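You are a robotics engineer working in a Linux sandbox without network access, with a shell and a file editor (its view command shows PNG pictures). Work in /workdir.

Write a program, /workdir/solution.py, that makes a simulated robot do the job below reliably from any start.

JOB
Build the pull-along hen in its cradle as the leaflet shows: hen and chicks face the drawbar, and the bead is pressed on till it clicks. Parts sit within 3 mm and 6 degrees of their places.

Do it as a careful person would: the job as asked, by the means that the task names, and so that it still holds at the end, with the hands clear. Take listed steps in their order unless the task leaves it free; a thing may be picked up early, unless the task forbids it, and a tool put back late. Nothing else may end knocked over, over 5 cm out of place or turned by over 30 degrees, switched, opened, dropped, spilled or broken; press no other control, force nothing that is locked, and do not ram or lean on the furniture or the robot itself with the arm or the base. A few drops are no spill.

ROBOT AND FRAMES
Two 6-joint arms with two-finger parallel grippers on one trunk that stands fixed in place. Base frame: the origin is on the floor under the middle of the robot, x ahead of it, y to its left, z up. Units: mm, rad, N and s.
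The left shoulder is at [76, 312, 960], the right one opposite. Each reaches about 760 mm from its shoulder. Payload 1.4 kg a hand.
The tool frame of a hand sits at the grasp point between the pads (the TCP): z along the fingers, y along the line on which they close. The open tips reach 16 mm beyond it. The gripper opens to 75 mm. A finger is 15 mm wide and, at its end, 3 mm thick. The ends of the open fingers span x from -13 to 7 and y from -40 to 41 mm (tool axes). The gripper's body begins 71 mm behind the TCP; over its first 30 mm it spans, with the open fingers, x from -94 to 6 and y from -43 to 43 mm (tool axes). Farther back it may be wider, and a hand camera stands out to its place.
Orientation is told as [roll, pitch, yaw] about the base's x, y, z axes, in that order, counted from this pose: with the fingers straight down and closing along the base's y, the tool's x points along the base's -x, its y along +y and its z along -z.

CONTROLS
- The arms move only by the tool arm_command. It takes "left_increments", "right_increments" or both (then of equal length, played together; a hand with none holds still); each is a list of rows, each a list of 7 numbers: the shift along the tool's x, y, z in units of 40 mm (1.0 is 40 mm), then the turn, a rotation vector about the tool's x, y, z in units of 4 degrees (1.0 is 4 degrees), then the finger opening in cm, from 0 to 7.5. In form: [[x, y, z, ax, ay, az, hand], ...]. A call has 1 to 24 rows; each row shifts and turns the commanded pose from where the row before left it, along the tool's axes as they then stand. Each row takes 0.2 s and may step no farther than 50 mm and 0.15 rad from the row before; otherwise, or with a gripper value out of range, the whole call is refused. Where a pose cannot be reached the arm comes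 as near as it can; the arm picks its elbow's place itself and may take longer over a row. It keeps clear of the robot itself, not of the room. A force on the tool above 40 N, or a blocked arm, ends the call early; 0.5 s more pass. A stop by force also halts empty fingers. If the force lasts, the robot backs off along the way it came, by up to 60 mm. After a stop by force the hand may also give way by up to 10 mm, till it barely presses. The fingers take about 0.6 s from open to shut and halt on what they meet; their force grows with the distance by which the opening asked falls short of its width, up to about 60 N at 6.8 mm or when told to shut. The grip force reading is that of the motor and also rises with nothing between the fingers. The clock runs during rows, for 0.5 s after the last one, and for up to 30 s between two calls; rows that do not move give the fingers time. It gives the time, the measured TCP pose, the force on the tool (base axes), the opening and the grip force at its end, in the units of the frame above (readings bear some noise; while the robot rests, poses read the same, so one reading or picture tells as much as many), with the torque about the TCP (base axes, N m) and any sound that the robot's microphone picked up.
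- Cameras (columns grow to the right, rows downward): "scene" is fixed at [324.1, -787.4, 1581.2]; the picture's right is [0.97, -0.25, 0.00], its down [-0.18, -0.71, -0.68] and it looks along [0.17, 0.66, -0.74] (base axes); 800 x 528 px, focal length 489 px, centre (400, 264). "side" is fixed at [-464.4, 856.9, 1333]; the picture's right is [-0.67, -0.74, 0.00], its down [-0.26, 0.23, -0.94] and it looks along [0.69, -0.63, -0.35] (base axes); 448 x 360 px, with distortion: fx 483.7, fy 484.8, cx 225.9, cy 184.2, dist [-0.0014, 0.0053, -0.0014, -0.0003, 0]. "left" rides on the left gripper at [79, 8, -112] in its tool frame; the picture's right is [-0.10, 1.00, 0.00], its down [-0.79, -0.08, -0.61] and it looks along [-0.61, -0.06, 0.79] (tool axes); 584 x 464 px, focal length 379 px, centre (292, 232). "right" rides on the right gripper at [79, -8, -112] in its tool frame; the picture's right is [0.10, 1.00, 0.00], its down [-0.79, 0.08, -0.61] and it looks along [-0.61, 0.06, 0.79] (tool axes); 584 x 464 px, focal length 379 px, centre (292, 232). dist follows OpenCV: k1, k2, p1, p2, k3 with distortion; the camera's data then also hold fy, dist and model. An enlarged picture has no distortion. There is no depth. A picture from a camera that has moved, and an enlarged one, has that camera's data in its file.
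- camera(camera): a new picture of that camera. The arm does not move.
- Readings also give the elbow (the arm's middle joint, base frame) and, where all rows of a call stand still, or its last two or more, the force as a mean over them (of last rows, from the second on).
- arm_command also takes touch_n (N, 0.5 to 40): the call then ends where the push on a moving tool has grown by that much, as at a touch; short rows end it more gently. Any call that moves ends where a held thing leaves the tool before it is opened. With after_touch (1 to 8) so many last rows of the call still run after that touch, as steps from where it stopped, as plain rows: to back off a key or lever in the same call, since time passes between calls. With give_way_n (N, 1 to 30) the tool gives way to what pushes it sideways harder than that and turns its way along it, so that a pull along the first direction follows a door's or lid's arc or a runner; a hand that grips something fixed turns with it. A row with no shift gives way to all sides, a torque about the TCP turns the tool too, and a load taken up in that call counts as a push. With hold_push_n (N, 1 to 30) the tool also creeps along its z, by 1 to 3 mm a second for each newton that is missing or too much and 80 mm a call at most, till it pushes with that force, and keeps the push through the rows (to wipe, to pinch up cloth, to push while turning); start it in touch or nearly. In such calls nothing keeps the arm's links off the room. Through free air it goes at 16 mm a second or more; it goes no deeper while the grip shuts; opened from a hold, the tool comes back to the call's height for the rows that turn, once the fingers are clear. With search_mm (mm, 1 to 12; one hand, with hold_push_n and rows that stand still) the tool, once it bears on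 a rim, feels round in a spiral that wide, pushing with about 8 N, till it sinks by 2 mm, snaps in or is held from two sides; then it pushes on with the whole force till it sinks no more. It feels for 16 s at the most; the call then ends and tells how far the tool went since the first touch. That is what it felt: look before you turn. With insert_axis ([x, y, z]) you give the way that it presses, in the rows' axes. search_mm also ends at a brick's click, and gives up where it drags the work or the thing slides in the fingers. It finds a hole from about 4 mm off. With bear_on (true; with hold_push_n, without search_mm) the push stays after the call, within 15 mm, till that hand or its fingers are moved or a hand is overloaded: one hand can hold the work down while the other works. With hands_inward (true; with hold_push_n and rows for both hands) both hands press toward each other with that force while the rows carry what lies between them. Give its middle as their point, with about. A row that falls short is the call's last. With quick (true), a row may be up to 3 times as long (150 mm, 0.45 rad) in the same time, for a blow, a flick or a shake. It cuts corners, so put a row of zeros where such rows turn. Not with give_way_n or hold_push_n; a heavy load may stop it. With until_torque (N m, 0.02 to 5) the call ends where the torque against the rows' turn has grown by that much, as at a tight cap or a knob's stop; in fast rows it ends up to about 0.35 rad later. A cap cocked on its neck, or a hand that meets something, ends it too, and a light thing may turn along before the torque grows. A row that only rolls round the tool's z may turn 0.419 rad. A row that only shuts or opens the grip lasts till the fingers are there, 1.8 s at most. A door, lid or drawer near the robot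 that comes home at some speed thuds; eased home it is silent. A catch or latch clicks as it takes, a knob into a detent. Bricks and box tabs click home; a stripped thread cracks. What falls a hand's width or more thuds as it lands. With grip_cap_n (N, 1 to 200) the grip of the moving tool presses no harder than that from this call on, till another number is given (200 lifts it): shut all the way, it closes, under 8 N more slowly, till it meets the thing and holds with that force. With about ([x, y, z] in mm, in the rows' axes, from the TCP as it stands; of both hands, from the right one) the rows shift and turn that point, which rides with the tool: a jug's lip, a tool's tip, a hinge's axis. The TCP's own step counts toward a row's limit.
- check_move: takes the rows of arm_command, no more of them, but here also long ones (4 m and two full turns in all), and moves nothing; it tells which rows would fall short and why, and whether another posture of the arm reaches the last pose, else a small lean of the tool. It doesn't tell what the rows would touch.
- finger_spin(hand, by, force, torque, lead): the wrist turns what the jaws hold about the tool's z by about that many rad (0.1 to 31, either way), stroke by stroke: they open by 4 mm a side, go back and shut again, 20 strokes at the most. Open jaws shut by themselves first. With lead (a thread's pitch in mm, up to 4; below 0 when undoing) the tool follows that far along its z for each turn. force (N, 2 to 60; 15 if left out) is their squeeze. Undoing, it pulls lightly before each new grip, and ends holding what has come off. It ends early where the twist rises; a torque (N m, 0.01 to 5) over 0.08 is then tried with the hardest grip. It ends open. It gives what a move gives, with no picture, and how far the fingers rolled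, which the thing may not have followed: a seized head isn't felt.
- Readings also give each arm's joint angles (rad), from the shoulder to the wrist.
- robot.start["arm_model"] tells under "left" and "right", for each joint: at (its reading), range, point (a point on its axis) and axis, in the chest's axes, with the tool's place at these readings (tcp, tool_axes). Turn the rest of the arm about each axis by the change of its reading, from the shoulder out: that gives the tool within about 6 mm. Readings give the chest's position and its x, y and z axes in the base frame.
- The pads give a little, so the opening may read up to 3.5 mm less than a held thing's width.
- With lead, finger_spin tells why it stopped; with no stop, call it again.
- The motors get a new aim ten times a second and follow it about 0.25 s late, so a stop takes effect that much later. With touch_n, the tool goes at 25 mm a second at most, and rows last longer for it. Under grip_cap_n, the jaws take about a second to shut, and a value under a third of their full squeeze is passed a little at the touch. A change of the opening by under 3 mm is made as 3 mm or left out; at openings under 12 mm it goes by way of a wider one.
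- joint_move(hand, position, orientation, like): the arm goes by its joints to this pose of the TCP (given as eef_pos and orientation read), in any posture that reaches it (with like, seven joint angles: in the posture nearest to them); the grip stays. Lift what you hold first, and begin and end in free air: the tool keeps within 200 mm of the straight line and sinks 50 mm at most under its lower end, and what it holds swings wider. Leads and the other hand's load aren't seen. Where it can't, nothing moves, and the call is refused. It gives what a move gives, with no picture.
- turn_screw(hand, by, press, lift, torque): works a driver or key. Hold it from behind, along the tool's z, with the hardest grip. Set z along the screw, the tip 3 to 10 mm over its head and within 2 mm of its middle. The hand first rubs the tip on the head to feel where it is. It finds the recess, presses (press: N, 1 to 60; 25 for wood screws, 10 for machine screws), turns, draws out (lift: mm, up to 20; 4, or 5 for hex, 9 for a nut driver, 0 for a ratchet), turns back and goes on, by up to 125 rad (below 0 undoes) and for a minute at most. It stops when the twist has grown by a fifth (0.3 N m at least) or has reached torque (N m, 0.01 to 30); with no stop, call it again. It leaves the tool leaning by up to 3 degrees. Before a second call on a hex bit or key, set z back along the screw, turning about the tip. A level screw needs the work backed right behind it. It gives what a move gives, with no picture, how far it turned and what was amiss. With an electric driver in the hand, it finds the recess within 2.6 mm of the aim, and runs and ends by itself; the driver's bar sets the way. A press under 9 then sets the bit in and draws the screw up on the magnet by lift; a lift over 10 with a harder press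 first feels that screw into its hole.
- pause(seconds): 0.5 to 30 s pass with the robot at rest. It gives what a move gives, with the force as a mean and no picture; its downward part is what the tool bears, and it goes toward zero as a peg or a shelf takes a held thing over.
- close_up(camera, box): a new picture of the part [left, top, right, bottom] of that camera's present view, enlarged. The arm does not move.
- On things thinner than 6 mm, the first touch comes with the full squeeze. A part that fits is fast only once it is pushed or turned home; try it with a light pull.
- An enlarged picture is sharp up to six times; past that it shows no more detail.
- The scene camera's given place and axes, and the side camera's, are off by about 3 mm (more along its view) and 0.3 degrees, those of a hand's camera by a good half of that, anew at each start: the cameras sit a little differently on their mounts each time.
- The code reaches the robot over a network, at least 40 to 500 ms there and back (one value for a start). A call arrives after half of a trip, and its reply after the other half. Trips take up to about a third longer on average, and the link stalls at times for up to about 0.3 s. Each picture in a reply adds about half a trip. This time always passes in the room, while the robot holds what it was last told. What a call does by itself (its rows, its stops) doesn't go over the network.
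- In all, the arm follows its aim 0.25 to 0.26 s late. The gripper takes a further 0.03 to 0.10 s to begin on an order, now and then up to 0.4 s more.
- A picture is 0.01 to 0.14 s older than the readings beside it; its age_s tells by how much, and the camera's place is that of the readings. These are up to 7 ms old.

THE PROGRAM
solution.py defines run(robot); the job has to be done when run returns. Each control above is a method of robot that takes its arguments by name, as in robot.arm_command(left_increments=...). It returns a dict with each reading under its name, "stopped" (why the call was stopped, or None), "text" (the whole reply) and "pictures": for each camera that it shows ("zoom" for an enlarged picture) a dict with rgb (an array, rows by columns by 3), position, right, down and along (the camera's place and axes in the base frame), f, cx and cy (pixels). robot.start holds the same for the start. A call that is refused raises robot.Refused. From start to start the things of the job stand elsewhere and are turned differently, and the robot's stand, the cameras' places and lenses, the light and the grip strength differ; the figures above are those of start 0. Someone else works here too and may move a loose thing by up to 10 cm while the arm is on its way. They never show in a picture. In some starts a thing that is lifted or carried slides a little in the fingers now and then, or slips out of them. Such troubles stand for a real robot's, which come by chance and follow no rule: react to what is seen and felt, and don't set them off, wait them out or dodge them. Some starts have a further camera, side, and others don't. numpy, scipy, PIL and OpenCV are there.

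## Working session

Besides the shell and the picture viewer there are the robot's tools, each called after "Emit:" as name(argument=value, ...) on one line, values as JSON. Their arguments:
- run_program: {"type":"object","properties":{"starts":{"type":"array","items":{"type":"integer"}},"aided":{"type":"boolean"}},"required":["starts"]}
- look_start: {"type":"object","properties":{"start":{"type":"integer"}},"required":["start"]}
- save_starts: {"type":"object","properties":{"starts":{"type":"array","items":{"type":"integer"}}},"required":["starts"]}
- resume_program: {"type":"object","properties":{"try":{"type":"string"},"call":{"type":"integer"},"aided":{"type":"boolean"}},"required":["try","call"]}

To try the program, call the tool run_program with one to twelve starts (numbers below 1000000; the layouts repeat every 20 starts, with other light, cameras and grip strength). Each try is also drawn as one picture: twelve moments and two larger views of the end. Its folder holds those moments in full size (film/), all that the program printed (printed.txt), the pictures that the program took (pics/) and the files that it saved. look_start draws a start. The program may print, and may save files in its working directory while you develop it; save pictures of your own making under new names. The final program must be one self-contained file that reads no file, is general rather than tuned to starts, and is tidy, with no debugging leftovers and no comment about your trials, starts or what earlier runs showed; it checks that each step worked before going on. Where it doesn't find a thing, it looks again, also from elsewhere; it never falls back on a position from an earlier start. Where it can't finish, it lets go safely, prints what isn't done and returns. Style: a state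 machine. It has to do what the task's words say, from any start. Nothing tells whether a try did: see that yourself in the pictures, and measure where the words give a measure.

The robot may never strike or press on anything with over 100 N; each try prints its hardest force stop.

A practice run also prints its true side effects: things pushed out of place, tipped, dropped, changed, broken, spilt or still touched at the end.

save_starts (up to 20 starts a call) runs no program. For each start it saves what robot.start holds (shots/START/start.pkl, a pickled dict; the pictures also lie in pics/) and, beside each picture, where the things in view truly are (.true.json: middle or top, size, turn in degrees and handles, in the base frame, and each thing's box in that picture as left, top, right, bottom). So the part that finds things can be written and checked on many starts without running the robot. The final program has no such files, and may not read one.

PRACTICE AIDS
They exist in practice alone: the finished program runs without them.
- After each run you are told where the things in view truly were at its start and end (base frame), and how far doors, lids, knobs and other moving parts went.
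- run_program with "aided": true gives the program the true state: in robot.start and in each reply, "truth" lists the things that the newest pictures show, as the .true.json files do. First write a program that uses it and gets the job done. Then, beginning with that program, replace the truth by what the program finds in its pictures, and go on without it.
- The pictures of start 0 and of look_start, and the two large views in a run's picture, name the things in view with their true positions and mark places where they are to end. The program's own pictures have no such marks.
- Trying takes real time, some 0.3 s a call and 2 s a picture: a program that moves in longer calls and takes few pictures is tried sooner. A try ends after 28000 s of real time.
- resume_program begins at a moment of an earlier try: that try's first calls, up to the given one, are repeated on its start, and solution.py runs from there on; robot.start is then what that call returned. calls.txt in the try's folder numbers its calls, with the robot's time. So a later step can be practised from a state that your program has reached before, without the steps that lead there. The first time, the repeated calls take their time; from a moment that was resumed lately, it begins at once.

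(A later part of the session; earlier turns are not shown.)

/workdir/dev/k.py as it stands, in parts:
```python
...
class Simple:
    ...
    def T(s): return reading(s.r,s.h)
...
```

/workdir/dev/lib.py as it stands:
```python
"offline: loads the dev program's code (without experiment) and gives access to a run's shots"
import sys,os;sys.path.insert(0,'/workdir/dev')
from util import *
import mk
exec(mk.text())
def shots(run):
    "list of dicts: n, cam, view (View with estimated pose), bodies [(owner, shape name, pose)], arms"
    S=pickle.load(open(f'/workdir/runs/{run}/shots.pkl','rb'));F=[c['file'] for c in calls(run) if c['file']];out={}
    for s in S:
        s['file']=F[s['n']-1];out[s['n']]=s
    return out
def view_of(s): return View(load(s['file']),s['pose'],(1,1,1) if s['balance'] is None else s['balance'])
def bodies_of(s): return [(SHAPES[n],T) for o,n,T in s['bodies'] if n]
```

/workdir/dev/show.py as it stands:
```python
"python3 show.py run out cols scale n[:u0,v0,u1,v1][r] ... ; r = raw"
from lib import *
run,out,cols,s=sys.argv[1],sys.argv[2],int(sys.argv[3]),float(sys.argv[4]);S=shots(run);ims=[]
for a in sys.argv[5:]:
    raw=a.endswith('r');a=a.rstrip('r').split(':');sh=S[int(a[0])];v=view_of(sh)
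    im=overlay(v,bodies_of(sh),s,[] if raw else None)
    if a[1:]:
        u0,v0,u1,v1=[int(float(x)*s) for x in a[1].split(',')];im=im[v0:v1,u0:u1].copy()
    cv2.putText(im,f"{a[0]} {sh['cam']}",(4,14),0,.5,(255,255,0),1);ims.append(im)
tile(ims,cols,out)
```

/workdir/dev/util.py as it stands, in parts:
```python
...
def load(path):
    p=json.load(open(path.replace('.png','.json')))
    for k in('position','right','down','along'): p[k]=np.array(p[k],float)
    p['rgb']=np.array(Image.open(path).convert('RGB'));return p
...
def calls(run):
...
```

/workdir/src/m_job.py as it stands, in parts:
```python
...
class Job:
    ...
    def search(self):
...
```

```bash
cd /workdir && dev/v 034_start8 800 920 | grep -v "^= \(line_up\|enter\|route\|reach\|grasp\)" | sed -E 's/ read.*//' | cut -c1-120 | tail -42; dev/v 034_start2 820 870 | grep -v "^= \(line_up\|enter\|route\|reach\|grasp\)" | sed -E 's/ read.*//' | cut -c1-120
```

```text
 advance F 0 -> [-0.4 -0.1 10.1 0 0 -0.1]
 watch [-0.1 -0.1 10.1 0 0 -0.2] hold [-0.2 0 0 0 0.3 0] ch [0.5 -0.1 0]
= push 807 p230
 advance F 1.5 -> [-0.4 0.4 2.3 -0.1 0.4 0]
 advance F 1.5 -> [0.6 0.3 -0.3 0 -0.1 0]
 watch [0.4 0.4 0 -0.2 -0.2 -0.2] hold [0 0 0 0 0.1 0.1] ch [0.5 0 0]
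= release 811 p232
= check 814 p232
 judge hen True [0.3 -0.2 0 -0.1 0 -0.2]
= choose 816 p234
 -> right wing right cost 17.1 grip w 9.8 dir [0 0 -1.]
 in hand [0 -0.5 0.2 -4.4 -1.9 0.6] gap 9.4 width 9.8
 -> right wing left cost 15.9 grip w 38.1 dir [0.1 -0.9 -0.2] MEET
 in hand [-0.2 0.1 -0.5 -0.2 1. -4.0] gap 37.4 width 38.1
 -> right wing left cost 9.0 put right wing [6. 0 0 0 0 0]
= approach 847 p243
 watch [22.4 -8.8 5.1 3.3 -2.1 3.] hold [0.1 -0.8 -0.1 0.3 0.2 0.3] ch [1.3 -1.5 0]
 watch [15.6 -0.8 -0.5 -0.7 -0.3 -0.3] hold [0 -1.0 0 -0.2 -0.4 0] ch [1.5 -1.8 0]
 watch [16.1 1.1 1.3 -0.2 -0.5 0] hold [0 -0.9 0 -0.4 -0.7 0] ch [1.5 -1.9 0]
 bear right 26.0 miss [-2.3 -0.2 0.2] z 796.7 dir [0.1 0 -0.9]
 watch [14.9 2.0 2.3 -0.2 -0.7 0.1] hold [0 -1.0 0 -0.4 -0.7 0] ch [2.7 -2.4 0]
 advance F 2.0 -> [6.4 -0.4 2.3 -0.8 1.0 -0.9]
 watch [6.1 0.2 0.6 -0.9 1.5 -0.6] hold [0 -1.0 0 -0.4 -0.7 0] ch [2.1 -1.9 0]
= push 875 p251
 watch [6.1 0.2 0.5 -0.9 1.5 -0.6] hold [0 -1. 0 -0.4 -0.7 0] ch [2.1 -1.9 0]
= release 876 p252
= check 879 p252
 judge right wing None [6.1 0 0 0 0 0]
= squeeze 880 p253
SQUEEZE: the left arm was stopped: stopped in row 1 (left hand): the force on the tool passed its limit at 42 N (the
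= recover 897 p254
= choose 899 p254
= squeeze 899 p254
SQUEEZE: the left arm was stopped: stopped in row 1 (left hand): the force on the tool passed its limit at 40 N (the
= recover 915 p255
Not done: right wing, left wing, blue feather, orange feather, teal feather, comb, first chick, second chick, third chic

 watch [16.1 0 -0.7 -0.3 -2.2 0.3] hold [0.2 -0.2 -0.1 0.3 0.3 0.1] ch [-0.3 0.5 0]
 watch [18.7 0.1 0.5 0.2 -0.3 0] hold [0.2 -0.2 -0.1 0.3 0.3 0.1] ch [0.5 -0.2 0]
 advance F 2.0 -> [6.1 0 1.1 -0.5 0.7 -0.5]
 watch [5.8 0.2 0.5 -0.5 1.1 -1.1] hold [0.2 -0.2 -0.1 0.3 0.3 0.1] ch [0.4 -0.3 0]
= push 837 p240
 watch [5.8 0.1 0.5 -0.5 1.1 -1.1] hold [0.2 -0.2 -0.1 0.3 0.3 0.1] ch [0.4 -0.3 0]
= release 838 p241
= check 841 p241
 judge right wing None [5.8 0 0 0 0 0]
= squeeze 842 p242
SQUEEZE: the left hand does not get to its place
= recover 860 p243
= choose 861 p243
= squeeze 861 p243
```

```bash
cd /workdir && dev/v 034_start8 876 916 "settle|#" | cut -c1-140; cat dev/calls.py; python3 dev/calls.py 034_start8 884 898 | cut -c1-170; cd dev; python3 show.py 034_start8 /tmp/a.png 3 0.75 253 254 255
```

```text
= release 876 p252
= check 879 p252
 #253 left chassis exp 388 cnt 349 sup 0.85 sure 0.85 det 0.80 d [1.3 -1.3 0.3 0 -0.1 0.2] sd [0 0.1 0] 
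 #253 left hen exp 290 cnt 261 sup 0.90 sure 0.90 det 0.88 d [0 0.1 0.1 -0.1 0 0] sd [0 0.1 0] 
 judge right wing None [6.1 0 0 0 0 0]
= squeeze 880 p253
 #254 left chassis exp 495 cnt 48 sup 0.91 sure 0.91 det 0.68 d [-1.4 -0.6 0.5 0 0.1 0.2] sd [0.2 0.5 0.3] 
 #254 left hen exp 312 cnt 248 sup 0.89 sure 0.89 det 0.87 d [-0.9 0.6 -0.3 -0.1 -0.1 0.6] sd [0.1 0.3 0.1] 
 # settle left 9 calls miss [0.9 2.9 2.1]
SQUEEZE: the left arm was stopped: stopped in row 1 (left hand): the force on the tool passed its limit at 42 N (the readings are from after
= recover 897 p254
= choose 899 p254
= squeeze 899 p254
 #255 left chassis exp 487 cnt 53 sup 1.00 sure 1.00 det 0.72 d [-1.2 -0.6 0.5 0 0.1 0.2] sd [0.1 0.5 0.2] 
 #255 left hen exp 311 cnt 231 sup 0.82 sure 0.82 det 0.87 d [-0.4 0.8 -0.1 -0.1 0.1 0.4] sd [0.1 0.3 0.1] 
 # settle left 9 calls miss [1.4 2.3 2.4]
SQUEEZE: the left arm was stopped: stopped in row 1 (left hand): the force on the tool passed its limit at 40 N (the readings are from after
= recover 915 p255
Not done: right wing, left wing, blue feather, orange feather, teal feather, comb, first chick, second chick, third chick

"python3 dev/calls.py RUN first last : compact list of calls"
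import sys,pickle,glob,numpy as np
np.set_printoptions(precision=1,suppress=True,linewidth=200)
L=pickle.load(open(glob.glob(f'/workdir/runs/{sys.argv[1]}*/calls.pkl')[0],'rb'))
a,b=int(sys.argv[2]),int(sys.argv[3]);base=int(sys.argv[4]) if len(sys.argv)>4 else 0
for i,(n,kw,r,tag,npic) in enumerate(L):
    i+=base
    if a<=i<=b:
        if n!='arm_command': print(i,n,kw.get('camera'),'pic',npic);continue
        s='left' if 'left_increments' in kw else 'right';rows=np.array(kw[s+'_increments'])
        print(i,tag[:14],s[0],len(rows),'sum',rows[:,:3].sum(0)*40,rows[:,3:6].sum(0)*4,'op',round(rows[-1,6]*10,1),'->',np.array(r[s+'_eef_pos']),'F',np.array(r[s+'_ft_force']),'gap',r[s+'_finger_gap'],r['stopped'] or '')
884 squeeze right  l 24 sum [  49.9 -215.1   23.9] [-2.9 12.7 94.6] op 50.1 -> [532.8 -25.5 992.2] F [0.5 0.  2.4] gap 50.2 
885 squeeze right  l 6 sum [105.   11.8  26.4] [-0.3  8.2 -0.1] op 50.1 -> [559.3   0.2 890.3] F [ 3.6 -1.9  1.3] gap 50.2 
886 camera left pic 254
887 squeeze right  l 8 sum [-2.5 -5.1 36.4] [ 0.1 -0.5 -0.4] op 50.1 -> [558.3 -25.2 875.5] F [ 4.8  6.1 10.3] gap 50.2 
888 squeeze right  l 3 sum [-1.7 -1.4  7.7] [ 0.3 -0.6  0.3] op 50.1 -> [559.2 -27.5 875.4] F [ 4.7 11.1 13.8] gap 50.2 
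889 squeeze right  l 2 sum [-0.5 -1.   3.1] [ 0.3 -0.3  0.8] op 50.1 -> [559.3 -28.4 874.7] F [ 1.7 13.4 16.4] gap 50.2 
890 squeeze right  l 2 sum [ 0.3 -1.4  2.7] [ 0.2 -0.1  0.3] op 50.1 -> [559.  -28.8 874.2] F [ 2.7 15.1 18.2] gap 50.2 
891 squeeze right  l 2 sum [-0.6 -0.7  2.3] [ 0.2 -0.2  0.4] op 50.1 -> [558.8 -30.1 873.9] F [-0.3 18.1 19.7] gap 50.2 
892 squeeze right  l 2 sum [-0.5 -0.9  1.6] [ 0.1 -0.1  0.3] op 50.1 -> [558.4 -30.5 874. ] F [ 3.4 18.  20.8] gap 50.2 
893 squeeze right  l 2 sum [ 1.1 -1.1  2.4] [ 0.2 -0.1  0.2] op 50.1 -> [557.6 -30.7 873. ] F [ 2.4 19.3 22. ] gap 50.2 
894 squeeze right  l 2 sum [-1.4 -0.1  0.9] [ 0.2 -0.1  0.2] op 50.1 -> [558.1 -31.2 873. ] F [-4.6 21.5 21.4] gap 50.1 
895 squeeze right  l 2 sum [-0.1 -0.5  1.4] [ 0.  -0.2  0.4] op 50.1 -> [557.8 -31.4 873. ] F [ 1.1 21.  24.4] gap 50.2 
896 squeeze right  l 2 sum [ 1.3 -0.8  2.2] [ 0.2 -0.   0.1] op 50.1 -> [557.5 -31.7 872.5] F [ 1.3 22.9 26. ] gap 50.1 
897 squeeze right  l 1 sum [0. 0. 0.] [0. 0. 0.] op 0.0 -> [552.5 -27.7 877. ] F [6.6 4.6 6.6] gap 30.8 stopped in row 1 (left hand): the force on the tool passed its lim
898 recover right  l 1 sum [0. 0. 0.] [0. 0. 0.] op 42.5 -> [553.3 -26.8 876.5] F [4.3 4.5 7.9] gap 42.8 
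```

View /tmp/a.png

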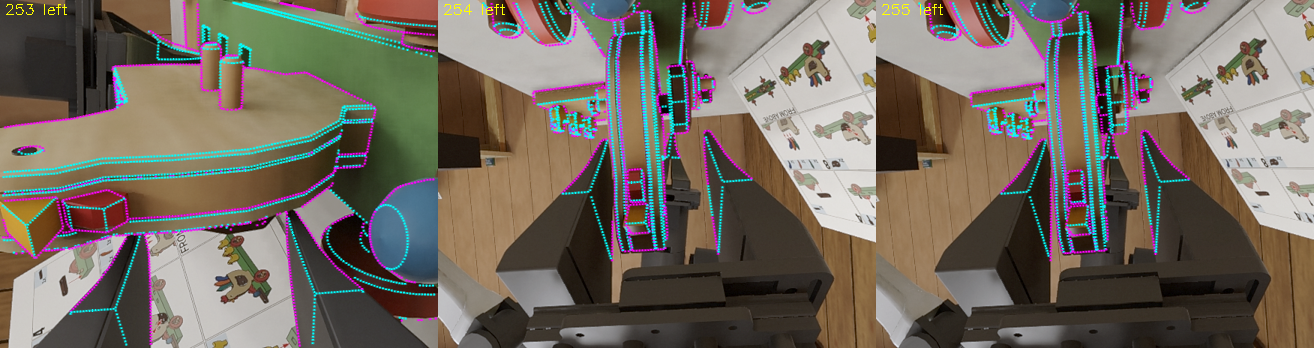

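```bash
cd /workdir && python3 - <<'EOF'
import pickle,glob,numpy as np,re,collections
for d in sorted(glob.glob('runs/034*')):
    L=pickle.load(open(d+'/calls.pkl','rb'));F=[];T=collections.Counter();t0=0
    for i,(n,kw,r,tag,npic) in enumerate(L):
        T[tag.split(' ')[0]]+=r['t']-t0;t0=r['t']
        if n=='arm_command' and tag.split(' ')[0] in('survey','approach','reach','grasp','finish'):
            s='left' if 'left_increments' in kw else 'right'
            if r[s+'_finger_gap']>3: F.append((round(np.linalg.norm(r[s+'_ft_force']),1),i,tag[:20]))
    f=np.array([x[0] for x in F]);print(d,np.percentile(f,[50,90,99]),sorted(F)[-3:]);print('   ',{k:round(v) for k,v in T.items() if v>20})
    for l in open(d+'/log.txt'):
        if l.startswith('== '): tag=l.split(' pic')[0][3:]
        m=re.search(r'(in hand|hold) \[(.*?)\]',l)
        if m and 'bead' not in tag:
            v=np.fromstring(m[2],sep=' ')
            if np.abs(v[:3]).max()>3.5 or np.abs(v[3:]).max()>7: print('   ',tag,m[1],v.round(0))
EOF
```

```text
Traceback (most recent call last):
  File "<stdin>", line 5, in <module>
KeyError: 't'
```

```bash
cd /workdir && grep -n "^class \|^def \|    def " src/e_vision.py src/a_math.py src/f_belief.py | cut -d: -f3- | tr '\n' ';' | sed 's/    def /./g; s/def //g' | cut -c1-2600
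```

```text
hues(rgb):;likeness(colour, paint):;class View:;.__init__(self, picture, pose=None, balance=(1, 1, 1)):;.pixels(self, points):;.project(self, points):;.on_level(self, pixels, height):;.inside(self, pixels, margin=3):;.sample(self, pixels):;camera_pose(picture):;in_front(loop):;class Drawing:;.__init__(self, view, bodies, chosen=None, backdrop=None):;._draw(self, number, shape, T):;.at(self, pixels):;.cover(self, numbers, most=500):;.edges(self, number, spacing=5.0, most=700):;picked(edges, which):;edge_scores(view, edges, reach, blur=1.0):;edge_candidates(view, edges, reach, blur=1.0, keep=3):;best_shift(view, edges, reach, stride=2.0, blur=1.5):;motion_rows(view, T, edges):;match(where, score, moved, width):;class Fit:;.__init__(self, view, bodies, movers, pivot, covariance, leaders=None):;._edges(self):;._step(self, information, pull):;._jump(self, edges, rows, reach):;._refine(self, edges, reach, blur, width):;unit(v):;rot(vec):;rotvec(R):;turn(axis, degrees):;frame(p=(0, 0, 0), R=None):;frames(points, axes):;inv(T):;place(T, points):;shifted(T, by):;nudged(T, step):;offset(A, B):;apart(A, B):;strides(tools, others):;between(A, B, share):;yaw_of(T):;spread(mm, degrees):;twists(T):;class Belief:;.__init__(self):;.add(self, sigma):;.fade(self, index, keep, sigma):;.learn(self, rows, information, pull, floor):;class Node:;.__init__(self, belief, parent, base, sigma):;.local(self):;.pose(self):;.rows(self):;relative_rows(node, other, at):;doubt_between(node, other, at):;
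```

```bash
cd /workdir && python3 - <<'EOF'
import pickle,glob,numpy as np,re,collections
for d in sorted(glob.glob('runs/034*')):
    L=pickle.load(open(d+'/calls.pkl','rb'));F=[];T=collections.Counter();t0=0
    for i,(n,kw,r,tag,npic) in enumerate(L):
        if 't' in r: T[tag.split(' ')[0]]+=r['t']-t0;t0=r['t']
        if n=='arm_command' and tag.split(' ')[0] in('survey','approach','reach','grasp','finish'):
            s='left' if 'left_increments' in kw else 'right'
            if r[s+'_finger_gap']>3: F.append((round(float(np.linalg.norm(r[s+'_ft_force'])),1),i,tag[:20]))
    f=np.array([x[0] for x in F]);print(d,np.percentile(f,[50,90,99]),sorted(F)[-3:]);print('   ',{k:round(v) for k,v in T.items() if v>20})
    for l in open(d+'/log.txt'):
        if l.startswith('== '): tag=l.split(' pic')[0][3:]
        m=re.search(r'(in hand|hold) \[(.*?)\]',l)
        if m and 'bead' not in tag:
            v=np.fromstring(m[2],sep=' ')
            if np.abs(v[:3]).max()>3.5 or np.abs(v[3:]).max()>7: print('   ',tag,m[1],v.round(0))
EOF
sed -n '/^class Fit/,$p' src/e_vision.py
```

```text
runs/034_start0 [ 3.5    7.3   10.853] [(11.7, 156, 'approach front right'), (12.6, 316, 'approach rear left l'), (12.7, 238, 'grasp rear right lin')]
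    {'survey': 25, 'reach': 261, 'grasp': 202, 'approach': 234, 'line_up': 124, 'enter': 417, 'push': 116, 'release': 55, 'tamp': 44, 'check': 27}
runs/034_start1 [3.7   7.27  9.777] [(10.5, 79, 'approach rear right '), (11.7, 822, 'grasp blue feather'), (15.0, 963, 'grasp teal feather')]
    {'survey': 23, 'reach': 372, 'grasp': 284, 'approach': 369, 'enter': 176, 'line_up': 113, 'push': 164, 'release': 111, 'tamp': 44, 'check': 28, 'squeeze': 24, 'finish': 28}
    grasp [teal feather] call 959 in hand [ 2.  0.  4. -0. -4.  1.]
runs/034_start2 [3.5   6.9   9.046] [(10.0, 1045, 'approach orange feat'), (10.7, 29, 'grasp rear right whe'), (26.9, 1303, 'grasp front left whe')]
    {'survey': 22, 'reach': 415, 'grasp': 290, 'approach': 437, 'enter': 180, 'push': 172, 'release': 113, 'line_up': 138, 'check': 27, 'squeeze': 55}
    grasp [front left wheel] call 1295 in hand [  5.   0. -11.   0. -13.   1.]
runs/034_start8 [3.6 7.3 9.8] [(10.0, 237, 'grasp front left whe'), (10.9, 331, 'approach rear right '), (11.3, 197, 'approach front right')]
    {'survey': 24, 'reach': 201, 'grasp': 164, 'approach': 305, 'enter': 176, 'push': 162, 'release': 76, 'line_up': 142, 'check': 26, 'tamp': 50, 'squeeze': 54}
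    line_up [front right wheel] call 197 hold [-4.  0.  1.  0.  0.  0.]
    grasp [front left wheel] call 229 in hand [ 5. -0.  1. -0.  1. -0.]
    approach [rear right linchpin] call 386 hold [-6. -0.  1. -0.  7.  0.]
    approach [rear right linchpin] call 462 hold [-13.  -0.   2.  -1.  23.  -1.]
class Fit:
    """Lays some bodies, which move as one, on the edges seen in a view.

    pivot is a frame that moves with them, and covariance tells how far it may be off along its
    own axes. The last touch goes by the leading bodies alone, if enough of them shows.
    The result is pose, where the pivot is seen; information and pull are what the picture alone
    says about it; support is the share of the outline that was found, detail that of all edges,
    and sureness also counts a patch of the right colour that stands out from its surroundings.
    """

    def __init__(self, view, bodies, movers, pivot, covariance, leaders=None):
        self.view, self.bodies, self.movers = view, bodies, list(movers)
        self.prior = np.linalg.inv(covariance)
        self.start = self.pose = pivot
        self.information, self.pull = np.zeros((6, 6)), np.zeros(6)
        self.count, self.support, self.detail, self.sureness = 0, 0.0, 0.0, 0.0
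        self.backdrop = Drawing(view, bodies, set(range(len(bodies))) - set(self.movers))
        edges = self._edges()
        self.expected = int(edges["outline"].sum())
        if self.expected < 6:
            return
        rows = motion_rows(view, pivot, edges)
        doubt = np.sqrt(np.percentile(((rows @ covariance) * rows).sum(1), 80))
        if doubt > 4:
            self._jump(edges, rows, min(3 * doubt, 90))
        for reach, blur, width in [(12, 1.5, 3.5)] * (int(doubt > 2) + int(doubt > 12)) + [(6, 1.2, 2.0)]:
            self._refine(edges if self.pose is pivot else self._edges(), reach, blur, width)
        edges = self._edges()
        leading = np.isin(edges["body"], leaders or self.movers)
        if (leading & edges["outline"]).sum() > 50:
            edges = picked(edges, leading)
        self._refine(edges, 3, 1.0, 0.8)
        if self.count:
            rim = picked(edges, edges["outline"])
            around = view.sample((rim["pixel"] + 6 * rim["normal"])[:, None])[:, 0]
            cover = self.drawing.cover(self.movers)
            stands_out = cover - np.mean(likeness(hues(around), rim["paint"]) > 0.15)
            self.sureness = max(self.support * min(1, cover / 0.6), min(stands_out, 3 * self.support))

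    def _edges(self):
        motion = self.pose @ inv(self.start)
        bodies = [(shape, motion @ T if i in self.movers else T)
                  for i, (shape, T) in enumerate(self.bodies)]
        self.drawing = Drawing(self.view, bodies, self.movers, self.backdrop)
        parts = [self.drawing.edges(i) for i in self.movers]
        for i, edges in zip(self.movers, parts):
            edges["point"] = place(inv(self.pose) @ bodies[i][1], edges["point"])
            edges["body"] = np.full(len(edges["point"]), i)
        return {key: np.concatenate([p[key] for p in parts]) for key in parts[0]}

    def _step(self, information, pull):
        return np.linalg.solve(information + self.prior, pull + self.prior @ offset(self.pose, self.start))

    def _jump(self, edges, rows, reach):
        shift = best_shift(self.view, edges, reach, max(2.0, reach / 18))
        weight = 2.0 / len(rows)
        self.pose = nudged(self.pose, self._step(weight * rows.T @ rows,
                                                 weight * rows.T @ (edges["normal"] @ shift)))

    def _refine(self, edges, reach, blur, width):
        if width > 3:
            edges = picked(edges, edges["outline"])
        if edges["outline"].sum() < 4:
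            self.count, self.support = 0, 0.0
            return
        where, score = edge_candidates(self.view, edges, reach, blur)
        rows = motion_rows(self.view, self.pose, edges)
        # A whole outline may seem a little too wide or too narrow; that tells nothing of its distance.
        swell = edges["outline"] * np.hypot(0.3, 0.08 * self.view.f / edges["depth"])
        moved = np.zeros(len(rows))
        for blur_of_match in np.geomspace(0.7 * reach, width, 7):
            miss, merit = match(where, score, moved, blur_of_match)
            weight = 0.5 * merit / (0.5 * blur_of_match + 0.4) ** 2
            seen = miss + moved
            link, size = rows.T @ (weight * swell), 1 + weight @ swell ** 2
            information = rows.T @ (rows * weight[:, None]) - np.outer(link, link) / size
            pull = rows.T @ (weight * seen) - link * (weight @ (swell * seen)) / size
            step = self._step(information, pull)
            moved = rows @ step
            moved += swell * (weight @ (swell * (seen - moved))) / size
        self.information = information
        self.pull = pull + information @ offset(self.start, self.pose)
        self.pose = nudged(self.pose, step)
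        hit = match(where, score, moved, 2.0)[1] > 0.12
        self.count = int((hit & edges["outline"]).sum())
        self.support, self.detail = self.count / edges["outline"].sum(), hit.mean()
```

```bash
cd /workdir && dev/v 034_start2 355 470 | grep -v "^= \(line_up\|enter\|route\|reach\|grasp\)" | sed -E 's/ read.*//' | cut -c1-110 | head -44; grep -n "tag\|def in_sight" -c src/k_travel.py
```

```text
 in hand [-0.4 0.3 -0.4 0.8 -0.4 -0.4] gap 11.5 width 13.0
 -> rear right linchpin right cost 3.3 put rear right linchpin [0 0 0 0 0 -12.]
= approach 372 p118
 watch [-9.0 1.8 50.3 -0.6 -0.3 0] hold [0 -0.1 0 -0.6 -0.4 0] ch [-0.3 0.6 0]
 watch [0 -1.0 25.1 -0.2 0.2 0] hold [0.1 -0.1 -0.1 -0.7 0 0] ch [-0.4 0.6 0]
 bear left 26.0 miss [-1.2 2.8 -2.6] z 793.8 dir [0.1 -0.1 -0.9]
 watch [0.1 -1.1 25.0 -0.2 0.2 -0.1] hold [0 -0.2 -0.1 -0.7 0 -0.1] ch [-0.7 0.6 0]
 advance F 2.0 -> [-1.3 0.3 19.6 0.1 0.2 -0.1]
 watch [-1.8 0 19.8 0 0.5 -0.1] hold [0 -0.2 -0.1 -0.7 0 -0.1] ch [-0.2 0.5 0]
 watch [0.6 -0.1 25.9 -0.1 0.2 -0.3] hold [0.1 -0.2 -0.1 -0.8 0.1 -0.2] ch [-0.4 0.5 0]
 advance F 2.0 -> [-0.5 0.2 18.6 0 -0.1 0]
 watch [-0.7 -0.3 19.6 0 0 -0.1] hold [0.1 -0.2 -0.2 -0.8 0.2 -0.2] ch [-0.1 0.5 0]
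 watch [2.1 0.1 27.0 0 -0.6 -0.1] hold [0.4 -0.2 -0.3 -0.8 -0.1 -0.3] ch [0 0.7 0]
 advance F 2.0 -> [-0.4 1.0 19.5 0.1 0.3 0.1]
 watch [-0.1 0.5 19.6 0.1 0.5 0] hold [0.3 -0.2 -0.3 -0.8 0.2 -0.4] ch [-0.2 0.7 0]
 watch [-1.5 -0.7 24.5 -0.1 0.6 0] hold [0.2 -0.2 -0.4 -0.9 0.4 -0.5] ch [-0.2 0.9 0]
 advance F 2.0 -> [-1.7 0.7 17.7 0.1 -0.1 0]
 watch [-2.1 1.7 19.3 0.1 0 0] hold [0.3 -0.2 -0.4 -0.8 0.3 -0.6] ch [0.1 0.3 0]
 watch [-0.9 -0.1 22.2 0 0 -0.2] hold [0.4 -0.2 -0.4 -0.8 0.3 -0.7] ch [0.1 0.6 0]
 advance F 2.0 -> [-1.8 0.9 18.2 0 0.2 0]
 watch [-2.3 0.6 19.3 -0.1 0.3 -0.1] hold [0.4 -0.2 -0.5 -0.8 0.4 -0.8] ch [0.3 0.5 0]
 watch [-0.4 -1.6 26.8 -0.3 0 -0.2] hold [0.4 -0.2 -0.5 -0.9 0.5 -1.0] ch [0.4 0.4 0]
 advance F 2.0 -> [-0.6 -0.2 18.2 0.2 0 0.1]
 watch [-0.4 -0.3 19.3 0.3 0 0] hold [0.4 -0.2 -0.5 -0.9 0.5 -1.1] ch [0.2 0.3 0]
ENTER: the pin does not go in
= recover 437 p134
 -> rear right linchpin right cost 6.6 put rear right linchpin [0 0 0 0 0 0]
= approach 439 p134
 watch [0.5 -0.2 31.1 0 -0.6 0] hold [-0.2 -0.1 0.5 -0.1 -0.7 0] ch [-0.1 0.2 0]
 watch [0.6 0.1 25.9 0 0.4 0.1] hold [-0.3 0 0.5 0 -0.5 -0.1] ch [-0.3 0.3 0]
 bear left 26.0 miss [-0.3 -0.1 0.2] z 796.7 dir [0.1 -0.1 -0.9]
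 watch [0.7 0 26.0 0 0.6 0] hold [-0.4 0 0.4 0 -0.2 -0.2] ch [-0.3 0.3 0]
 advance F 2.0 -> [-1.6 0 18.3 0.1 0.1 0.1]
 watch [-2.2 -0.1 20.1 0.2 0.2 0.2] hold [-0.4 0 0.3 0 0 -0.2] ch [0 0.4 0]
 watch [1.9 0.7 29.1 0.1 -0.9 0.1] hold [0 0 0.2 0 -0.7 -0.3] ch [0.3 0.4 0]
 advance F 2.0 -> [-0.6 0.3 18.5 0.1 0 0]
 watch [-0.7 -0.5 20.1 0.3 0 0] hold [0 0 0.1 0 -0.4 -0.4] ch [0.4 0.7 0]
 watch [0 -0.2 24.6 0 0.4 0] hold [-0.1 0 0.1 0 -0.2 -0.5] ch [0.1 0.9 0]
 advance F 2.0 -> [1.7 0.2 16.3 0 -0.1 0]
 watch [1.0 0.5 16.8 0.2 -0.1 0] hold [0 0 0.1 0.1 0 -0.6] ch [0.5 0.5 0]
1
```

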